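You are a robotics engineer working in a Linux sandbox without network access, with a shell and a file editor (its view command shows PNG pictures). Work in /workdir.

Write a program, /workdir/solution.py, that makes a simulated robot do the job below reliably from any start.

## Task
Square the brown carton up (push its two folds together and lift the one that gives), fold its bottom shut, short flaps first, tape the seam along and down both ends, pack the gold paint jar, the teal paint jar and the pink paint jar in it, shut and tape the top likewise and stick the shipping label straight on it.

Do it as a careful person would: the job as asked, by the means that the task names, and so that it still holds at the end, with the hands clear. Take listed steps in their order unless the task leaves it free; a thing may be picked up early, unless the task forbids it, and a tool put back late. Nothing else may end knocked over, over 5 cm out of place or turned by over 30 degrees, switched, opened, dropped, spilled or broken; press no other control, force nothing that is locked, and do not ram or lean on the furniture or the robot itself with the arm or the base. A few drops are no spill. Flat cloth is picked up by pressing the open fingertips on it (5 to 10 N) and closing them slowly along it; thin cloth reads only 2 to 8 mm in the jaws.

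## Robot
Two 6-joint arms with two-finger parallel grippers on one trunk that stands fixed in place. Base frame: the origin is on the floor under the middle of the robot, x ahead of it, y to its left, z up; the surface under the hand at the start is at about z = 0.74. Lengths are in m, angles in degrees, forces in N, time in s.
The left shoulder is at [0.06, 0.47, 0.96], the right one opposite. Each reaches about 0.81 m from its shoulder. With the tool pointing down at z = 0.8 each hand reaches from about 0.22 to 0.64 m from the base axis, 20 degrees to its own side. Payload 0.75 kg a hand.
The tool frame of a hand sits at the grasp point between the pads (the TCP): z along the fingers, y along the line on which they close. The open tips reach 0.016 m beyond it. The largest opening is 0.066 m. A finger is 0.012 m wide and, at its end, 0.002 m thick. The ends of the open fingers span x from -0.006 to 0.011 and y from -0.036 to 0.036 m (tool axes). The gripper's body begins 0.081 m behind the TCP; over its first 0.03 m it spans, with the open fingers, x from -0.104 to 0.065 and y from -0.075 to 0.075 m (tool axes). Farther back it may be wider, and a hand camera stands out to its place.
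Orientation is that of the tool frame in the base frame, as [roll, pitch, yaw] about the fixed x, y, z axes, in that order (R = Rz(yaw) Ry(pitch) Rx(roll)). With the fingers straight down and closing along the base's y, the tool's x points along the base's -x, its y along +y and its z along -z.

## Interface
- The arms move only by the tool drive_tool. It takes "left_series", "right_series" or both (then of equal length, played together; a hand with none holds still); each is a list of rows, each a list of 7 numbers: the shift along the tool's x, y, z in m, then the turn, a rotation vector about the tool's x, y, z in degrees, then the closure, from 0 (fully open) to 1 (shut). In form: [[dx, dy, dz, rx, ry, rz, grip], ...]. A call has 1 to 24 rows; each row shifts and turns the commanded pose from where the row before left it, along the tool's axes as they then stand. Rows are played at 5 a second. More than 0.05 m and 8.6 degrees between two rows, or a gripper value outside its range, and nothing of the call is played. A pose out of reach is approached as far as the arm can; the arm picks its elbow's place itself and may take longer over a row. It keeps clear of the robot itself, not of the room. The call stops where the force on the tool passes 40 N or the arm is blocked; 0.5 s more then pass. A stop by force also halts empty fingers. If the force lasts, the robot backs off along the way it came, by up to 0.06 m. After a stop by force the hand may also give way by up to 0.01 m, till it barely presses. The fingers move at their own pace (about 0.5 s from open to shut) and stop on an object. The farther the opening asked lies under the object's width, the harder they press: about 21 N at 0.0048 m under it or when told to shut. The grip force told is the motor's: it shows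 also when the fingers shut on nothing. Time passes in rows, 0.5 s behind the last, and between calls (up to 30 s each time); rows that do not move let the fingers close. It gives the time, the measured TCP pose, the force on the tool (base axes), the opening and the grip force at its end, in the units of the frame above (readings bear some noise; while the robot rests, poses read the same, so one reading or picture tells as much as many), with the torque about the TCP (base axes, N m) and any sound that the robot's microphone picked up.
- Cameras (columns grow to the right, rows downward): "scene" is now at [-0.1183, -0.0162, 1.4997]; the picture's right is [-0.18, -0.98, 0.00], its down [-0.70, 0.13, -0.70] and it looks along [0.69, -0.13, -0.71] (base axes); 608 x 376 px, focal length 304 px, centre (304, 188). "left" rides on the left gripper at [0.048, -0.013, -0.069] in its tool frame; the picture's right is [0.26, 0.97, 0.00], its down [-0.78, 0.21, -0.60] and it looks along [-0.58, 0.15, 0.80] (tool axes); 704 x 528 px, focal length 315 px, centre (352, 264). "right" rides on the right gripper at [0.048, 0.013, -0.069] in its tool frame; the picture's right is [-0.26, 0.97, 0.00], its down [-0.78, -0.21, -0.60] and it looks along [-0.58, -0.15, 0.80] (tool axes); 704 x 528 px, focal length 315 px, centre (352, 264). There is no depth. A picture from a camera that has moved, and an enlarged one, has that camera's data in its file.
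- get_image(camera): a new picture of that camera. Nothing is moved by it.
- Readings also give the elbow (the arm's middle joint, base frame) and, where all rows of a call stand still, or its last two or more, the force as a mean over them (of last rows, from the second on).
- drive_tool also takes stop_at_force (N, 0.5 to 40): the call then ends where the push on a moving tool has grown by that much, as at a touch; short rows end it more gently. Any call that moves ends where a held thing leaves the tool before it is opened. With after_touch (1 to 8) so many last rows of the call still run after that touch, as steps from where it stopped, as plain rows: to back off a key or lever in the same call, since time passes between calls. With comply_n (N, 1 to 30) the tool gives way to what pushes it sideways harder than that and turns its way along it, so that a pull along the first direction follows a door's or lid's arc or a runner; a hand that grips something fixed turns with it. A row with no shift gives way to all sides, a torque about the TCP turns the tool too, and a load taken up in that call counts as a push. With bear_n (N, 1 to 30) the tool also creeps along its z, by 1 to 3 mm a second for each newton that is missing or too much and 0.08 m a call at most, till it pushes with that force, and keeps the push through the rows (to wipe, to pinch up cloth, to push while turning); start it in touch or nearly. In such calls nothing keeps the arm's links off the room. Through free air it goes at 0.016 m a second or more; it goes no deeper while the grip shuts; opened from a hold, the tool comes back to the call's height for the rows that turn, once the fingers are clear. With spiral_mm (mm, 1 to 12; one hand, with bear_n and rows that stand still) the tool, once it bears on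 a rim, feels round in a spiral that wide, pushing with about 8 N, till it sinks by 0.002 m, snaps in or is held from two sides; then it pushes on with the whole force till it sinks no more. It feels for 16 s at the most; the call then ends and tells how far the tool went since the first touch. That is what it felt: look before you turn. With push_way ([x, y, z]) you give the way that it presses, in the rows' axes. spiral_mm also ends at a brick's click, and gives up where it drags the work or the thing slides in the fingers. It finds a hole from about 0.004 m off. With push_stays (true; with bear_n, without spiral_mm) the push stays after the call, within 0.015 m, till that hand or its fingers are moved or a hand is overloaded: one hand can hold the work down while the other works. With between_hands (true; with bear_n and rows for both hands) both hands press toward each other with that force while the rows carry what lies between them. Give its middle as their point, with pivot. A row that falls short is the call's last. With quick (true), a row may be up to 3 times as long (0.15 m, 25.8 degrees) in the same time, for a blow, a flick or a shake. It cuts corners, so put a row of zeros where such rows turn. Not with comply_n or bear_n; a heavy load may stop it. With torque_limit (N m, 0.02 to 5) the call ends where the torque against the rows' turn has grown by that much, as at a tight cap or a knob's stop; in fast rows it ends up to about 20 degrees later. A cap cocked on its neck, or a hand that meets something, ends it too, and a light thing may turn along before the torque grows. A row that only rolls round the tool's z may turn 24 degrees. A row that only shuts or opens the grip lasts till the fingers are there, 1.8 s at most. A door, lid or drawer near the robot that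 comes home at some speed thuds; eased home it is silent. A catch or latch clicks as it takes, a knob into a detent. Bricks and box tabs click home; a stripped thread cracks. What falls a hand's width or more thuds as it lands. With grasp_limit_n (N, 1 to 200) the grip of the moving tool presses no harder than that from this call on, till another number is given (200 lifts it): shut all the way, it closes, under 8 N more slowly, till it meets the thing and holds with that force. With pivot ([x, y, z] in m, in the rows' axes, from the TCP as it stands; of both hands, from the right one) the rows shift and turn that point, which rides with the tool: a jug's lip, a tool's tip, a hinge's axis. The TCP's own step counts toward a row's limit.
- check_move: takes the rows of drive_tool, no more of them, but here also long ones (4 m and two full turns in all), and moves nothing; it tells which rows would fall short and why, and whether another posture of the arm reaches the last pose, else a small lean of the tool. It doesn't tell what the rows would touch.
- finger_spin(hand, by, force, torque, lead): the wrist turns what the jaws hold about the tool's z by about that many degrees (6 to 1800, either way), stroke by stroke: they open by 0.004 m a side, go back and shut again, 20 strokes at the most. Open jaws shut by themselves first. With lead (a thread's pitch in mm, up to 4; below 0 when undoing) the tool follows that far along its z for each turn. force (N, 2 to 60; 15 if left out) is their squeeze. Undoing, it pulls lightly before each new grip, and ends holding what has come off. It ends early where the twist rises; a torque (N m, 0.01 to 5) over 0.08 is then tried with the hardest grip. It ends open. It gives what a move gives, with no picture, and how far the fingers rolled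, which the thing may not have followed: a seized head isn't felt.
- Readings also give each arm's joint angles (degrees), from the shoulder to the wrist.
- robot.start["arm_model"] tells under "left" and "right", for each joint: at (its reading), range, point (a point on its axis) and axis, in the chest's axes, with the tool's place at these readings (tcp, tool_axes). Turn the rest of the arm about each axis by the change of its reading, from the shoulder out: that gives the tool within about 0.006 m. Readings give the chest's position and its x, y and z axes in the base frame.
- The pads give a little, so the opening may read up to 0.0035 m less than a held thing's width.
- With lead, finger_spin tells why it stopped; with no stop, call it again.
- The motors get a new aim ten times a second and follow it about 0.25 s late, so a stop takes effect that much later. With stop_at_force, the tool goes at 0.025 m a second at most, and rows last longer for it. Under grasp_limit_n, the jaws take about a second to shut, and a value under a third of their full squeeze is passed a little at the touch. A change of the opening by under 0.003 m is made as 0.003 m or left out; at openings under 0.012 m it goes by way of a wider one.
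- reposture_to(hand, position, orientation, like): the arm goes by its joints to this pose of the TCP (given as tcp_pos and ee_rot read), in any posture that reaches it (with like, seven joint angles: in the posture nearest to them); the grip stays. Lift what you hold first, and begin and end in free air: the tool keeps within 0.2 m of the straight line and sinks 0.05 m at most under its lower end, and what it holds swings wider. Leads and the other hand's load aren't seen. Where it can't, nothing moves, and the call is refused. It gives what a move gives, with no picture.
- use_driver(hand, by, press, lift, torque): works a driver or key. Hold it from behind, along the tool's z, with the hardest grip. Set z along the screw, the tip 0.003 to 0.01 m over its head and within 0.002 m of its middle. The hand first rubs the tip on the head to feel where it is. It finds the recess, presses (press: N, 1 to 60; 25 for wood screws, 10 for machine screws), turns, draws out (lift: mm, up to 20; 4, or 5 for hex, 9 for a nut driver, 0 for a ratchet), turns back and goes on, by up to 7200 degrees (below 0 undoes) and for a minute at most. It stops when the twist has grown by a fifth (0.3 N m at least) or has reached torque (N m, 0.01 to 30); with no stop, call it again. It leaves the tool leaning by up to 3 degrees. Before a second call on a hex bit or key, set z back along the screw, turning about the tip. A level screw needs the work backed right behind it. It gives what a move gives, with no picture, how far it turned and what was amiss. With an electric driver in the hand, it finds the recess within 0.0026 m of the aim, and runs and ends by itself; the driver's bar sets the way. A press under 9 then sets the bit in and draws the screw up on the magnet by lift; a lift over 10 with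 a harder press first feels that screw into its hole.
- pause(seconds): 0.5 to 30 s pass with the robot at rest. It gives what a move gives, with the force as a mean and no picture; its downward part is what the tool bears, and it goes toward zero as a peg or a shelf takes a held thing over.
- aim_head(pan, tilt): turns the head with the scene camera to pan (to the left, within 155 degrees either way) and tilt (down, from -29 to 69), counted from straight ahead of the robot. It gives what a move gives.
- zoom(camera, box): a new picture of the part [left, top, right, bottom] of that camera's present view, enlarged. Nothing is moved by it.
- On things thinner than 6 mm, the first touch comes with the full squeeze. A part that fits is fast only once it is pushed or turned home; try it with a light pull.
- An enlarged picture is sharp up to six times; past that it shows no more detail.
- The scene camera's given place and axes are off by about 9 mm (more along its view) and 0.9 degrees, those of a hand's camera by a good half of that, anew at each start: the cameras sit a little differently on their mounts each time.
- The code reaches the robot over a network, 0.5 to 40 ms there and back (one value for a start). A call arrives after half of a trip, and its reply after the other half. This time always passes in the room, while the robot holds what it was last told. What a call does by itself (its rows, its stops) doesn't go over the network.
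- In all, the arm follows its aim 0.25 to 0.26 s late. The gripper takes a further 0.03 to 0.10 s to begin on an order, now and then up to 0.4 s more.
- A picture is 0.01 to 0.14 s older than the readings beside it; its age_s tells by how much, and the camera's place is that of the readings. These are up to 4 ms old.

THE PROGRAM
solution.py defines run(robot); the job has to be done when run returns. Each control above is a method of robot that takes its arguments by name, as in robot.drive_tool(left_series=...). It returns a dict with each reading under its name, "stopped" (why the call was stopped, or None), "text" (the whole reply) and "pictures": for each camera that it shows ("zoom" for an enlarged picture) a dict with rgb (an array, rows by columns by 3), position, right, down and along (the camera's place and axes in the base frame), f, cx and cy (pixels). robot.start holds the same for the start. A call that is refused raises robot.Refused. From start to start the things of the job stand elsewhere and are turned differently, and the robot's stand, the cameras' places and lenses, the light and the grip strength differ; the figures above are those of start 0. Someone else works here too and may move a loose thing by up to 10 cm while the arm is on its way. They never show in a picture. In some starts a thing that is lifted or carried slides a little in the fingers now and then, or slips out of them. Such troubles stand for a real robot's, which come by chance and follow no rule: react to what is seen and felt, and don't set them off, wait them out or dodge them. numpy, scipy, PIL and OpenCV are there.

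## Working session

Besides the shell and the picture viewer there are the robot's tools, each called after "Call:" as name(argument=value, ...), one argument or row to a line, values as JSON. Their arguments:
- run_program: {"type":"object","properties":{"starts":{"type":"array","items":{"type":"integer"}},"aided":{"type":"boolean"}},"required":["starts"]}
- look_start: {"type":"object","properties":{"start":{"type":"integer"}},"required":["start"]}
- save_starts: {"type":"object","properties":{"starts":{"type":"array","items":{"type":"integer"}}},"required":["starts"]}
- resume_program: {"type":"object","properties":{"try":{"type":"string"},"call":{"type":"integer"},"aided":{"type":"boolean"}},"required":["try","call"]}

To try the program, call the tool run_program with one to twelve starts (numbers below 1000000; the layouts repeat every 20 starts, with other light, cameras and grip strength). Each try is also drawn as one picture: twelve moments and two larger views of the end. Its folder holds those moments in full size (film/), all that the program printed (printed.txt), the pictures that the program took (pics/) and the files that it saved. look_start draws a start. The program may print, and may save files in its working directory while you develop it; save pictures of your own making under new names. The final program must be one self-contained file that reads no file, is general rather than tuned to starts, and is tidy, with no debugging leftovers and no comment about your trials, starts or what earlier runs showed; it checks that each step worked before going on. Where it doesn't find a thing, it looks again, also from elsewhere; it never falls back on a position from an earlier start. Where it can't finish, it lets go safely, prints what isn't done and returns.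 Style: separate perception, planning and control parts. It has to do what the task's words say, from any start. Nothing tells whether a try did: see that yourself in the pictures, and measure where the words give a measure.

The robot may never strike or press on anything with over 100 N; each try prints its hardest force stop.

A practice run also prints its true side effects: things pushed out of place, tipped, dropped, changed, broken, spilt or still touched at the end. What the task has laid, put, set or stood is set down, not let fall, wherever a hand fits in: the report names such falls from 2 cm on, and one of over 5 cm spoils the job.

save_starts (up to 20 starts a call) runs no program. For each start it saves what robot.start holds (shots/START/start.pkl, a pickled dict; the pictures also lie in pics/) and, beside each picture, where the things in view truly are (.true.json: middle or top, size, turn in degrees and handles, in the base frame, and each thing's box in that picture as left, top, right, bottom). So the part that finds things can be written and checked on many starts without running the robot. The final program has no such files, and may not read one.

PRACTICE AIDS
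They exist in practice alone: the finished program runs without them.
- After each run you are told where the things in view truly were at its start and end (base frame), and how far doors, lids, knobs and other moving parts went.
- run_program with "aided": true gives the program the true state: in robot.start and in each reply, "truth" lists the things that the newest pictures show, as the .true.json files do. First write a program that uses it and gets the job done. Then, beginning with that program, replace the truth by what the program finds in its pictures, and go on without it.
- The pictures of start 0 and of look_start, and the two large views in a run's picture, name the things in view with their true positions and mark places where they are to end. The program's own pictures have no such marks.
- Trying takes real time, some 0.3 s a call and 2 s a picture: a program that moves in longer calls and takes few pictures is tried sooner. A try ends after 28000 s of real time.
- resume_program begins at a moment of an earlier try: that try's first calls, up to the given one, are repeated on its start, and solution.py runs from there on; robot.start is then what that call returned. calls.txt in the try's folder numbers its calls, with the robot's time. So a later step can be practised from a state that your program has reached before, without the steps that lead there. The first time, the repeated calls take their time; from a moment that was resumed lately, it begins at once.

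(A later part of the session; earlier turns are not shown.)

Call:
run_program(
  starts=[61,66,68,73,82,83,84,87,89,92,94,99],
  aided=true,
)

```text
start 61: the program ran to its end; ended at 1280 s after 682 calls; force stops 0; side effects: none; picture: runs/110_start61/film.png
truly, at the start (base frame, m): gold paint jar middle [0.353, 0.092, 0.772], turned 133.0 degrees; brown carton inside top [0.368, -0.216, 0.818], turned -99.0 degrees; teal paint jar middle [0.503, 0.153, 0.772], turned 133.0 degrees; pink paint jar middle [0.468, -0.009, 0.772], turned -176.0 degrees; shipping label middle [0.622, 0.057, 0.815], turned -99.0 degrees; brown carton left bottom flap middle [0.334, -0.175, 0.748], turned to 0.0 degrees (shut 90.0, open 0.0); brown carton left wall middle [0.416, -0.189, 0.748], turned to 2.0 degrees (shut 90.0, open 0.0); brown carton front bottom flap middle [0.325, -0.209, 0.742], turned to 0.0 degrees (shut 90.0, open 0.0); brown carton left top flap middle [0.497, -0.202, 0.748], turned to 0.0 degrees (shut 90.0, open 0.0); brown carton front top flap middle [0.495, -0.238, 0.742], turned to 0.0 degrees (shut 90.0, open 0.0); brown carton back bottom flap middle [0.3, -0.357, 0.751], turned to 0.0 degrees (shut 90.0, open 0.0); brown carton back wall middle [0.385, -0.371, 0.751], turned to 178.0 degrees (shut 90.0, open 0.0); brown carton back top flap middle [0.471, -0.385, 0.751], turned to 0.0 degrees (shut 90.0, open 0.0); carton leaflet middle [0.697, -0.25, 0.873], turned -90.0 degrees; purple t-shirt middle [0.399, 0.303, 0.761], its own corners (two of the hem, then the upper outer ends) [[0.356, 0.295, 0.745], [0.342, 0.322, 0.742], [0.385, 0.258, 0.741], [0.342, 0.376, 0.741]], the middle of its top edge [0.438, 0.292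, 0.746], 27% lying open
truly, at the end (base frame, m): brown carton middle [0.431, -0.046, 0.79], turned -37.0 degrees; gold paint jar middle [0.41, -0.064, 0.775], turned -153.0 degrees; teal paint jar middle [0.348, -0.144, 0.776], turned 66.0 degrees; pink paint jar middle [0.384, -0.107, 0.775], turned -100.0 degrees; shipping label middle [0.4, -0.081, 0.84], turned -126.0 degrees
truly, parts that move: brown carton left bottom flap turns from 90 (shut) to 0 (open) degrees: 0 at the start, -8.6 to 172 on the way, 90.4 at the end; brown carton left wall turns from 90 (shut) to 0 (open) degrees: 2 at the start, 2 to 130.5 on the way, 90.6 at the end; brown carton front bottom flap turns from 90 (shut) to 0 (open) degrees: 0 at the start, 0 to 90.6 on the way, 89.9 at the end; brown carton left top flap turns from 90 (shut) to 0 (open) degrees: 0 at the start, -7.3 to 172 on the way, 94 at the end; brown carton front top flap turns from 90 (shut) to 0 (open) degrees: 0 at the start, 0 to 90.6 on the way, 90.6 at the end; brown carton back bottom flap turns from 90 (shut) to 0 (open) degrees: 0 at the start, 0 to 90.5 on the way, 89.9 at the end; brown carton back wall turns from 90 (shut) to 0 (open) degrees: 178 at the start, 49.5 to 178 on the way, 89.4 at the end; brown carton back top flap turns from 90 (shut) to 0 (open) degrees: 0 at the start, -1.1 to 90.6 on the way, 89.9 at the end
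Trying to move the teal jar aside: the jar is not in the hand.
Trying to shut and tape the top: the tape gun is not in the hand.

start 66: the program ran to its end; ended at 1222 s after 653 calls; force stops 0; side effects: none; picture: runs/110_start66/film.png
truly, at the start (base frame, m): brown carton middle [0.368, -0.191, 0.742], turned -72.0 degrees; gold paint jar middle [0.335, -0.01, 0.772], turned -80.0 degrees; brown carton inside top [0.328, -0.204, 0.818], turned -72.0 degrees; teal paint jar middle [0.349, 0.176, 0.772], turned 82.0 degrees; pink paint jar middle [0.419, 0.08, 0.772], turned -131.0 degrees; shipping label middle [0.548, 0.093, 0.815], turned -92.0 degrees; brown carton left wall middle [0.357, -0.157, 0.748], turned to 2.0 degrees (shut 90.0, open 0.0); brown carton left bottom flap middle [0.279, -0.184, 0.748], turned to 0.0 degrees (shut 90.0, open 0.0); brown carton front bottom flap middle [0.286, -0.218, 0.742], turned to 0.0 degrees (shut 90.0, open 0.0); brown carton left top flap middle [0.435, -0.131, 0.748], turned to 0.0 degrees (shut 90.0, open 0.0); brown carton back wall middle [0.415, -0.333, 0.751], turned to 178.0 degrees (shut 90.0, open 0.0); brown carton front top flap middle [0.45, -0.163, 0.742], turned to 0.0 degrees (shut 90.0, open 0.0); purple t-shirt middle [0.399, 0.303, 0.761], its own corners (two of the hem, then the upper outer ends) [[0.356, 0.295, 0.745], [0.342, 0.322, 0.742], [0.385, 0.258, 0.741], [0.342, 0.377, 0.741]], the middle of its top edge [0.438, 0.292, 0.746], 27% lying open; brown carton back bottom flap middle [0.334, -0.36, 0.751], turned to 0.0 degrees (shut 90.0, open 0.0); brown carton back top flap middle [0.497, -0.306, 0.751], turned to 0.0 degrees (shut 90.0, open 0.0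); label feeder middle [0.574, 0.092, 0.777], turned -92.0 degrees
truly, at the end (base frame, m): brown carton middle [0.327, -0.163, 0.864], turned -35.0 degrees; gold paint jar middle [0.35, 0.48, 0.772], turned -18.0 degrees; brown carton inside top [0.371, -0.1, 0.906], turned -35.0 degrees; teal paint jar middle [0.372, 0.583, 0.772], turned 146.0 degrees; pink paint jar middle [0.45, 0.501, 0.772], turned -80.0 degrees; shipping label middle [0.548, 0.093, 0.815], turned -92.0 degrees; light switch rocker middle [0.784, 0.5, 1.143], turned to 7.0 degrees (shut -7.0, open 7.0)
truly, parts that move: brown carton left wall turns from 90 (shut) to 0 (open) degrees: 2 at the start, 2 to 134.4 on the way, 89.3 at the end; brown carton left bottom flap turns from 90 (shut) to 0 (open) degrees: 0 at the start, -8.4 to 172 on the way, 90.9 at the end; brown carton front bottom flap turns from 90 (shut) to 0 (open) degrees: 0 at the start, -0.5 to 90.4 on the way, 90.2 at the end; brown carton left top flap turns from 90 (shut) to 0 (open) degrees: 0 at the start, -0.9 to 0.5 on the way, -0.3 at the end; brown carton back wall turns from 90 (shut) to 0 (open) degrees: 178 at the start, 45.6 to 178 on the way, 90.7 at the end; brown carton front top flap turns from 90 (shut) to 0 (open) degrees: 0 at the start, -1 to 3.2 on the way, 1.5 at the end; brown carton back bottom flap turns from 90 (shut) to 0 (open) degrees: 0 at the start, -0.1 to 90.4 on the way, 90.1 at the end; brown carton back top flap turns from 90 (shut) to 0 (open) degrees: 0 at the start, -0.8 to 2.3 on the way, 0.8 at the end
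Trying to open the carton: the carton did not slide along.
Trying to square the carton: the carton is not square.
Trying to shut and tape the bottom: the tape tore off.
Trying to shut and tape the bottom: the tape tore off.
Trying to shut and tape the bottom: the tape tore off.
Trying to shut and tape the bottom: the tape tore off.

start 68: the program ran to its end; ended at 1219 s after 634 calls; force stops 0; side effects: none; picture: runs/110_start68/film.png
truly, at the start (base frame, m): brown carton middle [0.424, -0.06, 0.742], turned -99.0 degrees; gold paint jar middle [0.356, 0.224, 0.772], turned 163.0 degrees; brown carton inside top [0.383, -0.053, 0.818], turned -99.0 degrees; teal paint jar middle [0.45, 0.156, 0.772], turned -125.0 degrees; pink paint jar middle [0.459, 0.326, 0.772], turned -110.0 degrees; shipping label middle [0.59, 0.205, 0.815], turned -54.0 degrees; brown carton left bottom flap middle [0.348, -0.012, 0.748], turned to 0.0 degrees (shut 90.0, open 0.0); brown carton front bottom flap middle [0.339, -0.046, 0.742], turned to 0.0 degrees (shut 90.0, open 0.0); brown carton left wall middle [0.43, -0.025, 0.748], turned to 2.0 degrees (shut 90.0, open 0.0); brown carton back bottom flap middle [0.315, -0.194, 0.751], turned to 0.0 degrees (shut 90.0, open 0.0); purple t-shirt middle [0.399, 0.453, 0.761], its own corners (two of the hem, then the upper outer ends) [[0.356, 0.445, 0.745], [0.342, 0.472, 0.742], [0.385, 0.408, 0.741], [0.342, 0.527, 0.741]], the middle of its top edge [0.438, 0.442, 0.746], 27% lying open; brown carton back wall middle [0.4, -0.208, 0.751], turned to 178.0 degrees (shut 90.0, open 0.0); brown carton left top flap middle [0.511, -0.039, 0.748], turned to 0.0 degrees (shut 90.0, open 0.0); brown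 carton front top flap middle [0.509, -0.074, 0.742], turned to 0.0 degrees (shut 90.0, open 0.0); label feeder middle [0.611, 0.22, 0.777], turned -54.0 degrees; brown carton back top flap middle [0.485, -0.222, 0.751], turned to 0.0 degrees (shut 90.0, open 0.0)
truly, at the end (base frame, m): brown carton middle [0.419, -0.055, 0.79], turned -35.0 degrees; gold paint jar middle [0.404, -0.077, 0.776], turned -60.0 degrees; teal paint jar middle [0.346, -0.159, 0.775], turned -60.0 degrees; pink paint jar middle [0.383, -0.124, 0.775], turned -57.0 degrees; shipping label middle [0.397, -0.095, 0.84], turned -126.0 degrees
truly, parts that move: brown carton left bottom flap turns from 90 (shut) to 0 (open) degrees: 0 at the start, -9.6 to 172 on the way, 98.5 at the end; brown carton front bottom flap turns from 90 (shut) to 0 (open) degrees: 0 at the start, 0 to 90.9 on the way, 90 at the end; brown carton left wall turns from 90 (shut) to 0 (open) degrees: 2 at the start, 2 to 135 on the way, 88.9 at the end; brown carton back bottom flap turns from 90 (shut) to 0 (open) degrees: 0 at the start, -0.1 to 90.9 on the way, 90 at the end; brown carton back wall turns from 90 (shut) to 0 (open) degrees: 178 at the start, 45 to 178 on the way, 91.1 at the end; brown carton left top flap turns from 90 (shut) to 0 (open) degrees: 0 at the start, -8.6 to 172 on the way, 94.2 at the end; brown carton front top flap turns from 90 (shut) to 0 (open) degrees: 0 at the start, -0.7 to 90.5 on the way, 90.5 at the end; brown carton back top flap turns from 90 (shut) to 0 (open) degrees: 0 at the start, -1.7 to 90.4 on the way, 89.8 at the end
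Trying to move the teal jar aside: the jar was moved.
Trying to square the carton: the carton is not square.

start 73: the program ran to its end; ended at 1191 s after 642 calls; force stops 0; side effects: none; picture: runs/110_start73/film.png
truly, at the start (base frame, m): brown carton middle [0.478, -0.125, 0.742], turned -90.0 degrees; gold paint jar middle [0.353, 0.177, 0.772], turned 94.0 degrees; brown carton inside top [0.436, -0.125, 0.818], turned -90.0 degrees; teal paint jar middle [0.439, 0.2, 0.772], turned -26.0 degrees; pink paint jar middle [0.432, 0.059, 0.772], turned 178.0 degrees; shipping label middle [0.62, 0.13, 0.815], turned -90.0 degrees; brown carton left bottom flap middle [0.396, -0.09, 0.748], turned to 0.0 degrees (shut 90.0, open 0.0); brown carton front bottom flap middle [0.392, -0.125, 0.742], turned to 0.0 degrees (shut 90.0, open 0.0); brown carton left wall middle [0.478, -0.09, 0.748], turned to 2.0 degrees (shut 90.0, open 0.0); brown carton back bottom flap middle [0.392, -0.275, 0.751], turned to 0.0 degrees (shut 90.0, open 0.0); brown carton back wall middle [0.478, -0.275, 0.751], turned to 178.0 degrees (shut 90.0, open 0.0); brown carton left top flap middle [0.56, -0.09, 0.748], turned to 0.0 degrees (shut 90.0, open 0.0); purple t-shirt middle [0.449, 0.353, 0.761], its own corners (two of the hem, then the upper outer ends) [[0.406, 0.345, 0.745], [0.392, 0.372, 0.742], [0.435, 0.308, 0.741], [0.392, 0.426, 0.741]], the middle of its top edge [0.488, 0.342, 0.746], 27% lying open; brown carton front top flap middle [0.564, -0.125, 0.742], turned to 0.0 degrees (shut 90.0, open 0.0)
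truly, at the end (base frame, m): brown carton middle [0.428, -0.047, 0.79], turned -36.0 degrees; gold paint jar middle [0.408, -0.066, 0.776], turned -150.0 degrees; teal paint jar middle [0.349, -0.147, 0.775], turned -76.0 degrees; pink paint jar middle [0.375, -0.107, 0.775], turned -97.0 degrees; shipping label middle [0.395, -0.08, 0.84], turned -124.0 degrees
truly, parts that move: brown carton left bottom flap turns from 90 (shut) to 0 (open) degrees: 0 at the start, -9.6 to 167.4 on the way, 95.6 at the end; brown carton front bottom flap turns from 90 (shut) to 0 (open) degrees: 0 at the start, 0 to 90.5 on the way, 89.9 at the end; brown carton left wall turns from 90 (shut) to 0 (open) degrees: 2 at the start, 2 to 132.9 on the way, 91.5 at the end; brown carton back bottom flap turns from 90 (shut) to 0 (open) degrees: 0 at the start, 0 to 90.7 on the way, 89.9 at the end; brown carton back wall turns from 90 (shut) to 0 (open) degrees: 178 at the start, 47.1 to 178 on the way, 88.5 at the end; brown carton left top flap turns from 90 (shut) to 0 (open) degrees: 0 at the start, -9.3 to 172 on the way, 102 at the end; brown carton front top flap turns from 90 (shut) to 0 (open) degrees: 0 at the start, -0.7 to 90.7 on the way, 90.7 at the end; brown carton back top flap turns from 90 (shut) to 0 (open) degrees: 0 at the start, -0.5 to 90.4 on the way, 89.8 at the end

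start 82: the program ran to its end; ended at 1108 s after 576 calls; force stops 0; side effects: none; picture: runs/110_start82/film.png
truly, at the start (base frame, m): brown carton middle [0.378, -0.175, 0.742], turned -90.0 degrees; gold paint jar middle [0.423, 0.154, 0.772], turned 150.0 degrees; brown carton inside top [0.336, -0.175, 0.818], turned -90.0 degrees; teal paint jar middle [0.307, 0.054, 0.772], turned 155.0 degrees; pink paint jar middle [0.405, -0.013, 0.772], turned -124.0 degrees; shipping label middle [0.52, 0.08, 0.815], turned -90.0 degrees; brown carton left wall middle [0.378, -0.14, 0.748], turned to 2.0 degrees (shut 90.0, open 0.0); brown carton back wall middle [0.378, -0.325, 0.751], turned to 178.0 degrees (shut 90.0, open 0.0); brown carton front top flap middle [0.464, -0.175, 0.742], turned to 0.0 degrees (shut 90.0, open 0.0); brown carton left top flap middle [0.46, -0.14, 0.748], turned to 0.0 degrees (shut 90.0, open 0.0); brown carton back top flap middle [0.464, -0.325, 0.751], turned to 0.0 degrees (shut 90.0, open 0.0); brown carton front bottom flap middle [0.292, -0.175, 0.742], turned to 0.0 degrees (shut 90.0, open 0.0); brown carton left bottom flap middle [0.296, -0.14, 0.748], turned to 0.0 degrees (shut 90.0, open 0.0); brown carton back bottom flap middle [0.292, -0.325, 0.751], turned to 0.0 degrees (shut 90.0, open 0.0); carton leaflet middle [0.647, -0.25, 0.873], turned -90.0 degrees; purple t-shirt middle [0.349, 0.303, 0.761], its own corners (two of the hem, then the upper outer ends) [[0.306, 0.295, 0.745], [0.292, 0.322, 0.742], [0.335, 0.258, 0.741], [0.292, 0.376, 0.741]], the middle of its top edge [0.388, 0.292, 0.746], 27% lying open
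truly, at the end (base frame, m): brown carton middle [0.342, -0.162, 0.864], turned -28.0 degrees; gold paint jar middle [0.36, 0.506, 0.772], turned -165.0 degrees; brown carton inside top [0.378, -0.094, 0.906], turned -28.0 degrees; teal paint jar middle [0.462, 0.46, 0.772], turned -147.0 degrees; pink paint jar middle [0.364, 0.6, 0.772], turned -46.0 degrees; shipping label middle [0.52, 0.08, 0.815], turned -90.0 degrees
truly, parts that move: brown carton left wall turns from 90 (shut) to 0 (open) degrees: 2 at the start, 2 to 131.7 on the way, 88.3 at the end; brown carton back wall turns from 90 (shut) to 0 (open) degrees: 178 at the start, 48.3 to 178 on the way, 91.7 at the end; brown carton front top flap turns from 90 (shut) to 0 (open) degrees: 0 at the start, -0.8 to 3.9 on the way, 1.1 at the end; brown carton left top flap turns from 90 (shut) to 0 (open) degrees: 0 at the start, 0 to 0 on the way, 0 at the end; brown carton back top flap turns from 90 (shut) to 0 (open) degrees: 0 at the start, -1.1 to 2 on the way, 1.1 at the end; brown carton front bottom flap turns from 90 (shut) to 0 (open) degrees: 0 at the start, 0 to 90.3 on the way, 90.2 at the end; brown carton left bottom flap turns from 90 (shut) to 0 (open) degrees: 0 at the start, -9.2 to 172 on the way, 90 at the end; brown carton back bottom flap turns from 90 (shut) to 0 (open) degrees: 0 at the start, 0 to 90.4 on the way, 90.3 at the end
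Trying to shut and tape the bottom: the tape tore off.
Trying to shut and tape the bottom: the tape tore off.
Trying to shut and tape the bottom: a hand could not reach its place.
Trying to shut and tape the bottom: the tape gun is not in the hand.

start 83: the program ran to its end; ended at 1138 s after 608 calls; force stops 0; side effects: none; picture: runs/110_start83/film.png
truly, at the start (base frame, m): brown carton middle [0.384, -0.034, 0.742], turned -114.0 degrees; gold paint jar middle [0.442, 0.161, 0.772], turned 173.0 degrees; brown carton inside top [0.345, -0.017, 0.818], turned -114.0 degrees; teal paint jar middle [0.394, 0.262, 0.772], turned -50.0 degrees; pink paint jar middle [0.309, 0.227, 0.772], turned 51.0 degrees; shipping label middle [0.557, 0.248, 0.815], turned -104.0 degrees; brown carton left wall middle [0.398, -0.002, 0.748], turned to 2.0 degrees (shut 90.0, open 0.0); brown carton left bottom flap middle [0.323, 0.032, 0.748], turned to 0.0 degrees (shut 90.0, open 0.0); brown carton front bottom flap middle [0.305, 0.001, 0.742], turned to 0.0 degrees (shut 90.0, open 0.0); brown carton back wall middle [0.323, -0.171, 0.751], turned to 178.0 degrees (shut 90.0, open 0.0); brown carton left top flap middle [0.473, -0.035, 0.748], turned to 0.0 degrees (shut 90.0, open 0.0); brown carton front top flap middle [0.463, -0.069, 0.742], turned to 0.0 degrees (shut 90.0, open 0.0); brown carton back bottom flap middle [0.244, -0.135, 0.751], turned to 0.0 degrees (shut 90.0, open 0.0); brown carton back top flap middle [0.402, -0.206, 0.751], turned to 0.0 degrees (shut 90.0, open 0.0); carton leaflet middle [0.636, -0.09, 0.873], turned -91.0 degrees; purple t-shirt middle [0.349, 0.453, 0.761], its own corners (two of the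 hem, then the upper outer ends) [[0.306, 0.445, 0.745], [0.292, 0.472, 0.742], [0.335, 0.408, 0.741], [0.292, 0.526, 0.741]], the middle of its top edge [0.388, 0.442, 0.746], 27% lying open
truly, at the end (base frame, m): brown carton middle [0.421, -0.212, 0.864], turned -9.0 degrees; brown carton inside top [0.434, -0.136, 0.906], turned -9.0 degrees; pink paint jar middle [0.362, 0.738, 0.772], turned 138.0 degrees; shipping label middle [0.557, 0.248, 0.815], turned -104.0 degrees
truly, parts that move: brown carton left wall turns from 90 (shut) to 0 (open) degrees: 2 at the start, 2 to 134.1 on the way, 88.7 at the end; brown carton left bottom flap turns from 90 (shut) to 0 (open) degrees: 0 at the start, -7.7 to 172 on the way, 101.2 at the end; brown carton front bottom flap turns from 90 (shut) to 0 (open) degrees: 0 at the start, -1.5 to 90.9 on the way, 90.2 at the end; brown carton back wall turns from 90 (shut) to 0 (open) degrees: 178 at the start, 45.9 to 178 on the way, 91.3 at the end; brown carton left top flap turns from 90 (shut) to 0 (open) degrees: 0 at the start, 0 to 0 on the way, 0 at the end; brown carton front top flap turns from 90 (shut) to 0 (open) degrees: 0 at the start, -0.9 to 4.6 on the way, 1.5 at the end; brown carton back bottom flap turns from 90 (shut) to 0 (open) degrees: 0 at the start, -1.5 to 91 on the way, 90.7 at the end; brown carton back top flap turns from 90 (shut) to 0 (open) degrees: 0 at the start, -1.6 to 2.2 on the way, 0.7 at the end
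Trying to shut and tape the bottom: the tape tore off.
Trying to shut and tape the bottom: the tape tore off.
Trying to shut and tape the bottom: the tape tore off.
Trying to shut and tape the bottom: the tape did not stick to the near wall.

start 84: the program ran to its end; ended at 1588 s after 823 calls; force stops 0; side effects: none; picture: runs/110_start84/film.png
truly, at the start (base frame, m): brown carton middle [0.328, -0.14, 0.742], turned -77.0 degrees; gold paint jar middle [0.354, 0.198, 0.772], turned 76.0 degrees; brown carton inside top [0.287, -0.149, 0.818], turned -77.0 degrees; teal paint jar middle [0.25, 0.099, 0.772], turned -153.0 degrees; pink paint jar middle [0.356, 0.043, 0.772], turned -96.0 degrees; shipping label middle [0.473, 0.154, 0.815], turned -84.0 degrees; brown carton left wall middle [0.32, -0.106, 0.748], turned to 2.0 degrees (shut 90.0, open 0.0); brown carton left top flap middle [0.401, -0.088, 0.748], turned to 0.0 degrees (shut 90.0, open 0.0); label feeder middle [0.498, 0.157, 0.777], turned -84.0 degrees; brown carton left bottom flap middle [0.24, -0.124, 0.748], turned to 0.0 degrees (shut 90.0, open 0.0); brown carton front top flap middle [0.412, -0.121, 0.742], turned to 0.0 degrees (shut 90.0, open 0.0); brown carton front bottom flap middle [0.244, -0.159, 0.742], turned to 0.0 degrees (shut 90.0, open 0.0); brown carton back wall middle [0.361, -0.286, 0.751], turned to 178.0 degrees (shut 90.0, open 0.0); purple t-shirt middle [0.349, 0.353, 0.761], its own corners (two of the hem, then the upper outer ends) [[0.306, 0.345, 0.745], [0.292, 0.372, 0.742], [0.335, 0.308, 0.741], [0.292, 0.427, 0.741]], the middle of its top edge [0.388, 0.342, 0.746], 27% lying open; brown carton back top flap middle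 [0.445, -0.267, 0.751], turned to 0.0 degrees (shut 90.0, open 0.0); brown carton back bottom flap middle [0.277, -0.305, 0.751], turned to 0.0 degrees (shut 90.0, open 0.0)
truly, at the end (base frame, m): brown carton middle [0.392, -0.066, 0.79], turned -39.0 degrees; gold paint jar middle [0.376, -0.087, 0.775], turned -159.0 degrees; teal paint jar middle [0.307, -0.162, 0.776], turned -65.0 degrees; pink paint jar middle [0.347, -0.129, 0.775], turned -19.0 degrees; shipping label middle [0.361, -0.099, 0.84], turned -128.0 degrees
truly, parts that move: brown carton left wall turns from 90 (shut) to 0 (open) degrees: 2 at the start, 2 to 135 on the way, 91.6 at the end; brown carton left top flap turns from 90 (shut) to 0 (open) degrees: 0 at the start, -7.6 to 172 on the way, 94.8 at the end; brown carton left bottom flap turns from 90 (shut) to 0 (open) degrees: 0 at the start, -6.9 to 172 on the way, 89.7 at the end; brown carton front top flap turns from 90 (shut) to 0 (open) degrees: 0 at the start, -2.2 to 90.5 on the way, 90.5 at the end; brown carton front bottom flap turns from 90 (shut) to 0 (open) degrees: 0 at the start, -1.2 to 90.4 on the way, 89.9 at the end; brown carton back wall turns from 90 (shut) to 0 (open) degrees: 178 at the start, 45 to 178 on the way, 88.4 at the end; brown carton back top flap turns from 90 (shut) to 0 (open) degrees: 0 at the start, -0.6 to 90.5 on the way, 89.8 at the end; brown carton back bottom flap turns from 90 (shut) to 0 (open) degrees: 0 at the start, -0.9 to 90.5 on the way, 89.9 at the end
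Trying to shut and tape the bottom: the tape tore off.
Trying to shut and tape the bottom: the tape tore off.

start 87: the program ran to its end; ended at 1239 s after 659 calls; force stops 0; side effects: none; picture: runs/110_start87/film.png
truly, at the start (base frame, m): brown carton middle [0.383, -0.165, 0.742], turned -100.0 degrees; gold paint jar middle [0.291, 0.005, 0.772], turned 151.0 degrees; brown carton inside top [0.341, -0.157, 0.818], turned -100.0 degrees; teal paint jar middle [0.441, 0.114, 0.772], turned -15.0 degrees; pink paint jar middle [0.451, 0.014, 0.772], turned -36.0 degrees; shipping label middle [0.567, 0.008, 0.815], turned -98.0 degrees; brown carton back top flap middle [0.441, -0.327, 0.751], turned to 0.0 degrees (shut 90.0, open 0.0); brown carton back wall middle [0.356, -0.312, 0.751], turned to 178.0 degrees (shut 90.0, open 0.0); carton leaflet middle [0.632, -0.294, 0.873], turned -89.0 degrees; brown carton front top flap middle [0.468, -0.18, 0.742], turned to 0.0 degrees (shut 90.0, open 0.0); brown carton back bottom flap middle [0.271, -0.297, 0.751], turned to 0.0 degrees (shut 90.0, open 0.0); brown carton left top flap middle [0.47, -0.145, 0.748], turned to 0.0 degrees (shut 90.0, open 0.0); brown carton left wall middle [0.389, -0.13, 0.748], turned to 2.0 degrees (shut 90.0, open 0.0); brown carton front bottom flap middle [0.298, -0.149, 0.742], turned to 0.0 degrees (shut 90.0, open 0.0); brown carton left bottom flap middle [0.308, -0.115, 0.748], turned to 0.0 degrees (shut 90.0, open 0.0); purple t-shirt middle [0.349, 0.253, 0.761], its own corners (two of the hem, then the upper outer ends) [[0.306, 0.245, 0.745], [0.292, 0.272, 0.742], [0.335, 0.208, 0.741], [0.292, 0.326, 0.741]], the middle of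 its top edge [0.388, 0.242, 0.746], 27% lying open
truly, at the end (base frame, m): brown carton middle [0.399, -0.057, 0.79], turned -38.0 degrees; gold paint jar middle [0.381, -0.077, 0.776], turned -130.0 degrees; teal paint jar middle [0.32, -0.158, 0.775], turned 14.0 degrees; pink paint jar middle [0.357, -0.126, 0.775], turned 35.0 degrees; shipping label middle [0.361, -0.092, 0.84], turned -130.0 degrees
truly, parts that move: brown carton back top flap turns from 90 (shut) to 0 (open) degrees: 0 at the start, -0.7 to 90.5 on the way, 90 at the end; brown carton back wall turns from 90 (shut) to 0 (open) degrees: 178 at the start, 47.2 to 178 on the way, 90.8 at the end; brown carton front top flap turns from 90 (shut) to 0 (open) degrees: 0 at the start, -2 to 90.9 on the way, 90.9 at the end; brown carton back bottom flap turns from 90 (shut) to 0 (open) degrees: 0 at the start, 0 to 90.4 on the way, 90 at the end; brown carton left top flap turns from 90 (shut) to 0 (open) degrees: 0 at the start, -7.7 to 172 on the way, 101.8 at the end; brown carton left wall turns from 90 (shut) to 0 (open) degrees: 2 at the start, 2 to 132.8 on the way, 89.2 at the end; brown carton front bottom flap turns from 90 (shut) to 0 (open) degrees: 0 at the start, 0 to 90 on the way, 90 at the end; brown carton left bottom flap turns from 90 (shut) to 0 (open) degrees: 0 at the start, -9 to 170.3 on the way, 89.7 at the end
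Trying to square the carton: the carton is not square.

start 89: the program ran to its end; ended at 1216 s after 623 calls; force stops 0; side effects: none; picture: runs/110_start89/film.png
truly, at the start (base frame, m): brown carton middle [0.398, -0.108, 0.742], turned -103.0 degrees; gold paint jar middle [0.366, 0.097, 0.772], turned -163.0 degrees; brown carton inside top [0.357, -0.099, 0.818], turned -103.0 degrees; teal paint jar middle [0.286, 0.204, 0.772], turned -113.0 degrees; pink paint jar middle [0.41, 0.192, 0.772], turned -81.0 degrees; shipping label middle [0.55, 0.098, 0.815], turned -63.0 degrees; brown carton left bottom flap middle [0.326, -0.056, 0.748], turned to 0.0 degrees (shut 90.0, open 0.0); brown carton front bottom flap middle [0.314, -0.09, 0.742], turned to 0.0 degrees (shut 90.0, open 0.0); brown carton left wall middle [0.406, -0.074, 0.748], turned to 2.0 degrees (shut 90.0, open 0.0); brown carton back bottom flap middle [0.281, -0.236, 0.751], turned to 0.0 degrees (shut 90.0, open 0.0); brown carton back wall middle [0.365, -0.255, 0.751], turned to 178.0 degrees (shut 90.0, open 0.0); purple t-shirt middle [0.349, 0.353, 0.761], its own corners (two of the hem, then the upper outer ends) [[0.306, 0.345, 0.745], [0.292, 0.372, 0.742], [0.335, 0.308, 0.741], [0.292, 0.426, 0.741]], the middle of its top edge [0.388, 0.342, 0.746], 27% lying open; brown carton left top flap middle [0.486, -0.092, 0.748], turned to 0.0 degrees (shut 90.0, open 0.0); brown carton front top flap middle [0.482, -0.127, 0.742], turned to 0.0 degrees (shut 90.0, open 0.0); label feeder middle [0.573, 0.11, 0.777], turned -63.0 degrees; brown carton back top flap middle [0.45, -0.274, 0.751], turned to 0.0 degrees (shut 90.0, open 0.0)
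truly, at the end (base frame, m): brown carton middle [0.412, -0.067, 0.79], turned -41.0 degrees; gold paint jar middle [0.393, -0.086, 0.775], turned -34.0 degrees; teal paint jar middle [0.322, -0.159, 0.775], turned -46.0 degrees; pink paint jar middle [0.361, -0.13, 0.776], turned -31.0 degrees; shipping label middle [0.385, -0.105, 0.841], turned -131.0 degrees
truly, parts that move: brown carton left bottom flap turns from 90 (shut) to 0 (open) degrees: 0 at the start, -9.5 to 172 on the way, 98 at the end; brown carton front bottom flap turns from 90 (shut) to 0 (open) degrees: 0 at the start, -0.1 to 91.2 on the way, 90 at the end; brown carton left wall turns from 90 (shut) to 0 (open) degrees: 2 at the start, 2 to 131.2 on the way, 90.5 at the end; brown carton back bottom flap turns from 90 (shut) to 0 (open) degrees: 0 at the start, 0 to 91 on the way, 90 at the end; brown carton back wall turns from 90 (shut) to 0 (open) degrees: 178 at the start, 48.8 to 178 on the way, 89.5 at the end; brown carton left top flap turns from 90 (shut) to 0 (open) degrees: 0 at the start, -9.8 to 172 on the way, 92.7 at the end; brown carton front top flap turns from 90 (shut) to 0 (open) degrees: 0 at the start, 0 to 90.3 on the way, 90.3 at the end; brown carton back top flap turns from 90 (shut) to 0 (open) degrees: 0 at the start, -0.7 to 90.5 on the way, 89.9 at the end

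start 92: the program ran to its end; ended at 1216 s after 646 calls; force stops 0; side effects: none; picture: runs/110_start92/film.png
truly, at the start (base frame, m): gold paint jar middle [0.311, 0.158, 0.772], turned 26.0 degrees; brown carton inside top [0.265, -0.036, 0.818], turned -69.0 degrees; teal paint jar middle [0.426, 0.141, 0.772], turned -95.0 degrees; pink paint jar middle [0.306, 0.26, 0.772], turned 46.0 degrees; shipping label middle [0.577, 0.159, 0.815], turned -72.0 degrees; purple t-shirt middle [0.349, 0.403, 0.761], its own corners (two of the hem, then the upper outer ends) [[0.306, 0.395, 0.745], [0.292, 0.422, 0.742], [0.335, 0.358, 0.741], [0.292, 0.477, 0.741]], the middle of its top edge [0.388, 0.392, 0.746], 27% lying open; brown carton left wall middle [0.292, 0.012, 0.748], turned to 2.0 degrees (shut 90.0, open 0.0); brown carton front top flap middle [0.385, 0.01, 0.742], turned to 0.0 degrees (shut 90.0, open 0.0); brown carton left top flap middle [0.369, 0.041, 0.748], turned to 0.0 degrees (shut 90.0, open 0.0); brown carton back wall middle [0.357, -0.161, 0.751], turned to 178.0 degrees (shut 90.0, open 0.0); brown carton back top flap middle [0.438, -0.131, 0.751], turned to 0.0 degrees (shut 90.0, open 0.0); brown carton left bottom flap middle [0.214, -0.017, 0.748], turned to 0.0 degrees (shut 90.0, open 0.0); brown carton front bottom flap middle [0.223, -0.052, 0.742], turned to 0.0 degrees (shut 90.0, open 0.0); brown carton back bottom flap middle [0.276, -0.192, 0.751], turned to 0.0 degrees (shut 90.0, open 0.0); carton leaflet middle [0.647, -0.15, 0.873], turned -90.0 degrees; label feeder middle [0.601, 0.167, 0.777], turned -72.0 degrees
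truly, at the end (base frame, m): brown carton middle [0.401, -0.06, 0.79], turned -40.0 degrees; gold paint jar middle [0.384, -0.08, 0.776], turned -144.0 degrees; teal paint jar middle [0.318, -0.157, 0.775], turned -65.0 degrees; pink paint jar middle [0.354, -0.125, 0.775], turned 114.0 degrees; shipping label middle [0.365, -0.092, 0.842], turned -130.0 degrees
truly, parts that move: brown carton left wall turns from 90 (shut) to 0 (open) degrees: 2 at the start, 2 to 132.1 on the way, 88.4 at the end; brown carton front top flap turns from 90 (shut) to 0 (open) degrees: 0 at the start, -1.1 to 90.6 on the way, 90.5 at the end; brown carton left top flap turns from 90 (shut) to 0 (open) degrees: 0 at the start, -8.8 to 172 on the way, 95.6 at the end; brown carton back wall turns from 90 (shut) to 0 (open) degrees: 178 at the start, 47.9 to 178 on the way, 91.6 at the end; brown carton back top flap turns from 90 (shut) to 0 (open) degrees: 0 at the start, 0 to 90.5 on the way, 89.8 at the end; brown carton left bottom flap turns from 90 (shut) to 0 (open) degrees: 0 at the start, -8.9 to 172 on the way, 89.7 at the end; brown carton front bottom flap turns from 90 (shut) to 0 (open) degrees: 0 at the start, 0 to 90.4 on the way, 90 at the end; brown carton back bottom flap turns from 90 (shut) to 0 (open) degrees: 0 at the start, 0 to 90.5 on the way, 90 at the end
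Trying to pack the gold jar: the jar is not in the hand.

start 94: the program ran to its end; ended at 108 s after 67 calls; force stops 0; side effects: none; picture: runs/110_start94/film.png
truly, at the start (base frame, m): brown carton middle [0.378, -0.125, 0.742], turned -90.0 degrees; gold paint jar middle [0.285, 0.065, 0.772], turned -83.0 degrees; brown carton inside top [0.336, -0.125, 0.818], turned -90.0 degrees; teal paint jar middle [0.323, 0.197, 0.772], turned 6.0 degrees; pink paint jar middle [0.405, 0.152, 0.772], turned 20.0 degrees; shipping label middle [0.52, 0.13, 0.815], turned -90.0 degrees; brown carton left wall middle [0.378, -0.09, 0.748], turned to 2.0 degrees (shut 90.0, open 0.0); brown carton front top flap middle [0.464, -0.125, 0.742], turned to 0.0 degrees (shut 90.0, open 0.0); brown carton back wall middle [0.378, -0.275, 0.751], turned to 178.0 degrees (shut 90.0, open 0.0); brown carton left top flap middle [0.46, -0.09, 0.748], turned to 0.0 degrees (shut 90.0, open 0.0); brown carton front bottom flap middle [0.292, -0.125, 0.742], turned to 0.0 degrees (shut 90.0, open 0.0); brown carton left bottom flap middle [0.296, -0.09, 0.748], turned to 0.0 degrees (shut 90.0, open 0.0); brown carton back top flap middle [0.464, -0.275, 0.751], turned to 0.0 degrees (shut 90.0, open 0.0); brown carton back bottom flap middle [0.292, -0.275, 0.751], turned to 0.0 degrees (shut 90.0, open 0.0); label feeder middle [0.546, 0.13, 0.777], turned -90.0 degrees; carton leaflet middle [0.647, -0.2, 0.873], turned -90.0 degrees
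truly, at the end (base frame, m): brown carton middle [0.378, -0.125, 0.742], turned -90.0 degrees; gold paint jar middle [0.285, 0.065, 0.772], turned -83.0 degrees; brown carton inside top [0.336, -0.125, 0.818], turned -90.0 degrees; teal paint jar middle [0.323, 0.197, 0.772], turned 6.0 degrees; pink paint jar middle [0.405, 0.152, 0.772], turned 20.0 degrees; shipping label middle [0.52, 0.13, 0.815], turned -90.0 degrees
truly, parts that move: brown carton left wall turns from 90 (shut) to 0 (open) degrees: 2 at the start, 2 to 2 on the way, 2 at the end; brown carton front top flap turns from 90 (shut) to 0 (open) degrees: 0 at the start, 0 to 0 on the way, 0 at the end; brown carton back wall turns from 90 (shut) to 0 (open) degrees: 178 at the start, 178 to 178 on the way, 178 at the end; brown carton left top flap turns from 90 (shut) to 0 (open) degrees: 0 at the start, 0 to 0 on the way, 0 at the end; brown carton front bottom flap turns from 90 (shut) to 0 (open) degrees: 0 at the start, 0 to 0 on the way, 0 at the end; brown carton left bottom flap turns from 90 (shut) to 0 (open) degrees: 0 at the start, 0 to 0 on the way, 0 at the end; brown carton back top flap turns from 90 (shut) to 0 (open) degrees: 0 at the start, 0 to 0 on the way, 0 at the end; brown carton back bottom flap turns from 90 (shut) to 0 (open) degrees: 0 at the start, 0 to 0 on the way, 0 at the end
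Trying to move the gold jar aside: the jar was moved.
Trying to move the gold jar aside: the jar was moved.
Trying to move the gold jar aside: the jar was moved.
Trying to move the gold jar aside: the jar was moved.

start 99: the program ran to its end; ended at 1456 s after 763 calls; force stops 1, the hardest at 40 N; side effects: none; picture: runs/110_start99/film.png
truly, at the start (base frame, m): brown carton middle [0.411, -0.256, 0.742], turned -92.0 degrees; gold paint jar middle [0.484, 0.01, 0.772], turned 166.0 degrees; brown carton inside top [0.369, -0.254, 0.818], turned -92.0 degrees; teal paint jar middle [0.323, 0.04, 0.772], turned -159.0 degrees; pink paint jar middle [0.318, -0.069, 0.772], turned -52.0 degrees; shipping label middle [0.612, 0.053, 0.815], turned -103.0 degrees; brown carton left wall middle [0.413, -0.221, 0.748], turned to 2.0 degrees (shut 90.0, open 0.0); brown carton left top flap middle [0.495, -0.224, 0.748], turned to 0.0 degrees (shut 90.0, open 0.0); brown carton front top flap middle [0.498, -0.259, 0.742], turned to 0.0 degrees (shut 90.0, open 0.0); brown carton back wall middle [0.406, -0.406, 0.751], turned to 178.0 degrees (shut 90.0, open 0.0); carton leaflet middle [0.668, -0.263, 0.873], turned -90.0 degrees; brown carton back top flap middle [0.492, -0.409, 0.751], turned to 0.0 degrees (shut 90.0, open 0.0); brown carton left bottom flap middle [0.33, -0.218, 0.748], turned to 0.0 degrees (shut 90.0, open 0.0); brown carton front bottom flap middle [0.325, -0.253, 0.742], turned to 0.0 degrees (shut 90.0, open 0.0); purple t-shirt middle [0.399, 0.253, 0.761], its own corners (two of the hem, then the upper outer ends) [[0.356, 0.245, 0.745], [0.342, 0.272, 0.742], [0.385, 0.208, 0.741], [0.342, 0.326,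 0.741]], the middle of its top edge [0.438, 0.242, 0.746], 27% lying open; brown carton back bottom flap middle [0.319, -0.402, 0.751], turned to 0.0 degrees (shut 90.0, open 0.0)
truly, at the end (base frame, m): brown carton middle [0.413, -0.041, 0.79], turned -31.0 degrees; gold paint jar middle [0.4, -0.064, 0.775], turned -83.0 degrees; teal paint jar middle [0.339, -0.141, 0.776], turned -76.0 degrees; pink paint jar middle [0.374, -0.107, 0.775], turned -28.0 degrees; shipping label middle [0.381, -0.077, 0.842], turned -120.0 degrees
truly, parts that move: brown carton left wall turns from 90 (shut) to 0 (open) degrees: 2 at the start, 2 to 131.7 on the way, 91.6 at the end; brown carton left top flap turns from 90 (shut) to 0 (open) degrees: 0 at the start, -7 to 172 on the way, 91.6 at the end; brown carton front top flap turns from 90 (shut) to 0 (open) degrees: 0 at the start, -0.8 to 90.5 on the way, 90.4 at the end; brown carton back wall turns from 90 (shut) to 0 (open) degrees: 178 at the start, 48.3 to 178 on the way, 88.4 at the end; brown carton back top flap turns from 90 (shut) to 0 (open) degrees: 0 at the start, -1.4 to 90.4 on the way, 89.7 at the end; brown carton left bottom flap turns from 90 (shut) to 0 (open) degrees: 0 at the start, -7.9 to 172 on the way, 89.7 at the end; brown carton front bottom flap turns from 90 (shut) to 0 (open) degrees: 0 at the start, -1.1 to 90.4 on the way, 89.9 at the end; brown carton back bottom flap turns from 90 (shut) to 0 (open) degrees: 0 at the start, -1.6 to 90.4 on the way, 89.9 at the end
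Trying to shut and tape the bottom: the tape tore off.
Trying to tip the carton on its side: a hand met something.
```

```bash
cd /workdir && cat tools/l.sh; for s in 66 82 83; do echo "--- $s"; awk '/^=== 8 /,/SAYS/' runs/110_start$s/log.txt | grep -E "roller|heard|SAYS" | sed -E 's/\|\|.*roller/roller/; s/\|r p.*w[0-9.]+//' | cut -c1-110 | tail -22; done
```

```text
#!/bin/bash
# l.sh run [step regexp] [grep] : condensed log; run = NNN or NNN_startS
cd /workdir; R=runs/$1; [ -d $R ] || R=$(ls -d runs/$1* | head -1)
awk -v s="^=== (${2:-[0-9]+}) " '/^===/{on=($0~s)||/END|GAVE|CRASH/} on' $R/log.txt | grep -vE "zoom|get_image|plan_shove" | grep -E "${3:-.}" | sed -E 's/ +$//; s/ +/ /g; s/ w(66.[01]|65.[58]|0.0)//g' | cut -c1-${W:-230}
--- 66
#313 tape_top:2008 |l p[397 -42 928] e[0 -1 2] F[4 -4 7] w0.0  roller[-22 5 14] lean11 side1
#314 tape_top:2008 |l p[397 -42 928] e[0 -1 4] F[2 -1 8] w0.0  roller[-22 5 14] lean11 side1
#315 tape_top:2009 |l p[397 -43 927] e[0 -2 8] F[5 -4 11] w0.0  roller[-22 5 14] lean11 side1
#316 roll:1963   roller[-56 7 13] lean11 side1
#316 !!  heard: rip
#317 roll:1963   roller[-88 3 14] lean11 side0
#317 !!  heard: rip
#318 roll:1963   roller[-143 2 30] lean41 side1
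#319 roll:1963   roller[-156 5 17] lean64 side3
>> saw grip [-188 34 -9] pitch51 roller [-154 9 16] ERR [2 0 -1] grip22.9
#322 roll:1963  roller[-134 1 -21] lean66 side1
#323 roll:1963   roller[-125 -5 -31] lean64 side-1
#324 roll:1963   roller[-125 -2 -37] lean62 side-1
#324 !!  heard: snap, rip
#325 roll:1963  roller[-124 -1 -53] lean62 side-1
#326 roll:1963   roller[-125 -2 -65] lean62 side-1
#327 roll:1963   roller[-125 0 -77] lean62 side-1
#328 roll:1963   roller[-177 -3 25] lean20 side-1
#329 roll:1963   roller[-179 -3 39] lean10 side-2
#329 !!  heard: snap
#330 roll:1963   roller[56 -8 92] lean-9 side-2
>> SAYS Trying to shut and tape the bottom: the tape tore off.
--- 82
#261 tape_top:2008 |l p[389 -50 937] e[0 -1 3] F[5 -4 8] w0.0 roller[-30 -10 14] lean7 side-3
#262 tape_top:2008 |l p[389 -50 937] e[0 -1 5] F[5 -3 9] w0.0  roller[-30 -10 14] lean7 side-3
#263 tape_top:2009 |l p[389 -51 936] e[0 -2 9] F[7 -5 13] w0.0 roller[-30 -9 14] lean7 side-3
#264 roll:1963   roller[-64 -9 14] lean7 side-3
#264 !!  heard: rip
#265 roll:1963   roller[-92 -9 14] lean7 side-4
#265 !!  heard: rip
#266 roll:1963   roller[-130 -21 14] lean38 side-5
#266 !!  heard: rip
#267 roll:1963   roller[-136 -19 -1] lean62 side-5
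>> saw grip [-206 34 -12] pitch52 roller [-139 -16 5] ERR [-5 -4 3] grip20.0
#270 roll:1963  roller[-129 4 -24] lean66 side0
#271 roll:1963   roller[-124 0 -41] lean62 side-0
#271 !!  heard: snap, rip
#272 roll:1963   roller[-125 1 -59] lean61 side-0
#273 roll:1963  roller[-125 1 -70] lean61 side-0
#274 roll:1963  roller[-126 0 -85] lean60 side-1
#275 roll:1963   roller[-178 1 31] lean19 side-1
#275 !!  heard: snap
#276 roll:1963   roller[-176 0 47] lean10 side-1
#277 roll:1963   roller[55 5 121] lean-12 side5
>> SAYS Trying to shut and tape the bottom: the tape tore off.
--- 83
#273 tape_top:2009 |l p[396 -32 921] e[-1 -1 9] F[1 1 10] w0.0  roller[-4 3 13] lean17 side2
#274 roll:1963  roller[-41 9 13] lean16 side3
#275 roll:1963   roller[-41 10 13] lean16 side3
#275 !!  heard: rip
#276 roll:1963   roller[-66 14 14] lean17 side3
#276 !!  heard: rip
#277 roll:1963  roller[-130 8 48] lean43 side3
#278 roll:1963   roller[-157 9 37] lean68 side5
>> saw grip [-181 31 -3] pitch54 roller [-160 13 26] ERR [-3 2 -12] grip32.0
#281 roll:1963   roller[-127 -7 -11] lean70 side0
#282 roll:1963  roller[-126 -1 -15] lean70 side-2
#282 !!  heard: snap, rip
#283 roll:1963  roller[-125 2 -32] lean70 side-2
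#283 !!  heard: rip
#284 roll:1963   roller[-125 4 -44] lean70 side-1
#284 !!  heard: rip
#285 roll:1963   roller[-125 4 -56] lean70 side-1
#286 roll:1963   roller[-160 -1 34] lean26 side-4
#287 roll:1963   roller[-162 -8 39] lean19 side-5
#287 !!  heard: snap
#288 roll:1963   roller[58 -22 88] lean-6 side-4
>> SAYS Trying to shut and tape the bottom: the tape tore off.
```

```bash
cd /workdir && grep -E "saw gold|SAYS|get_image" runs/110_start94/log.txt | head -20; ls runs/110_start94/pics | grep left.png
```

```text
#5 survey:1618 get_image scene
#7 survey:1618 get_image scene
#9 survey:1618 get_image scene
#11 survey:1618 get_image scene
#13 survey:1618 get_image scene
#15 survey:1619 get_image scene
>> saw gold [282 66] ERR [-3 1] tilt 0
#25 take_jar:1638 get_image left
>> SAYS Trying to move the gold jar aside: the jar was moved.
>> saw gold [282 66] ERR [-3 1] tilt 0
#37 take_jar:1638 get_image left
>> SAYS Trying to move the gold jar aside: the jar was moved.
>> saw gold [282 66] ERR [-3 1] tilt 0
#49 take_jar:1638 get_image left
>> SAYS Trying to move the gold jar aside: the jar was moved.
>> saw gold [282 66] ERR [-3 1] tilt 0
#61 take_jar:1638 get_image left
>> SAYS Trying to move the gold jar aside: the jar was moved.
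000_left.png
028_left.png
043_left.png
058_left.png
073_left.png
```

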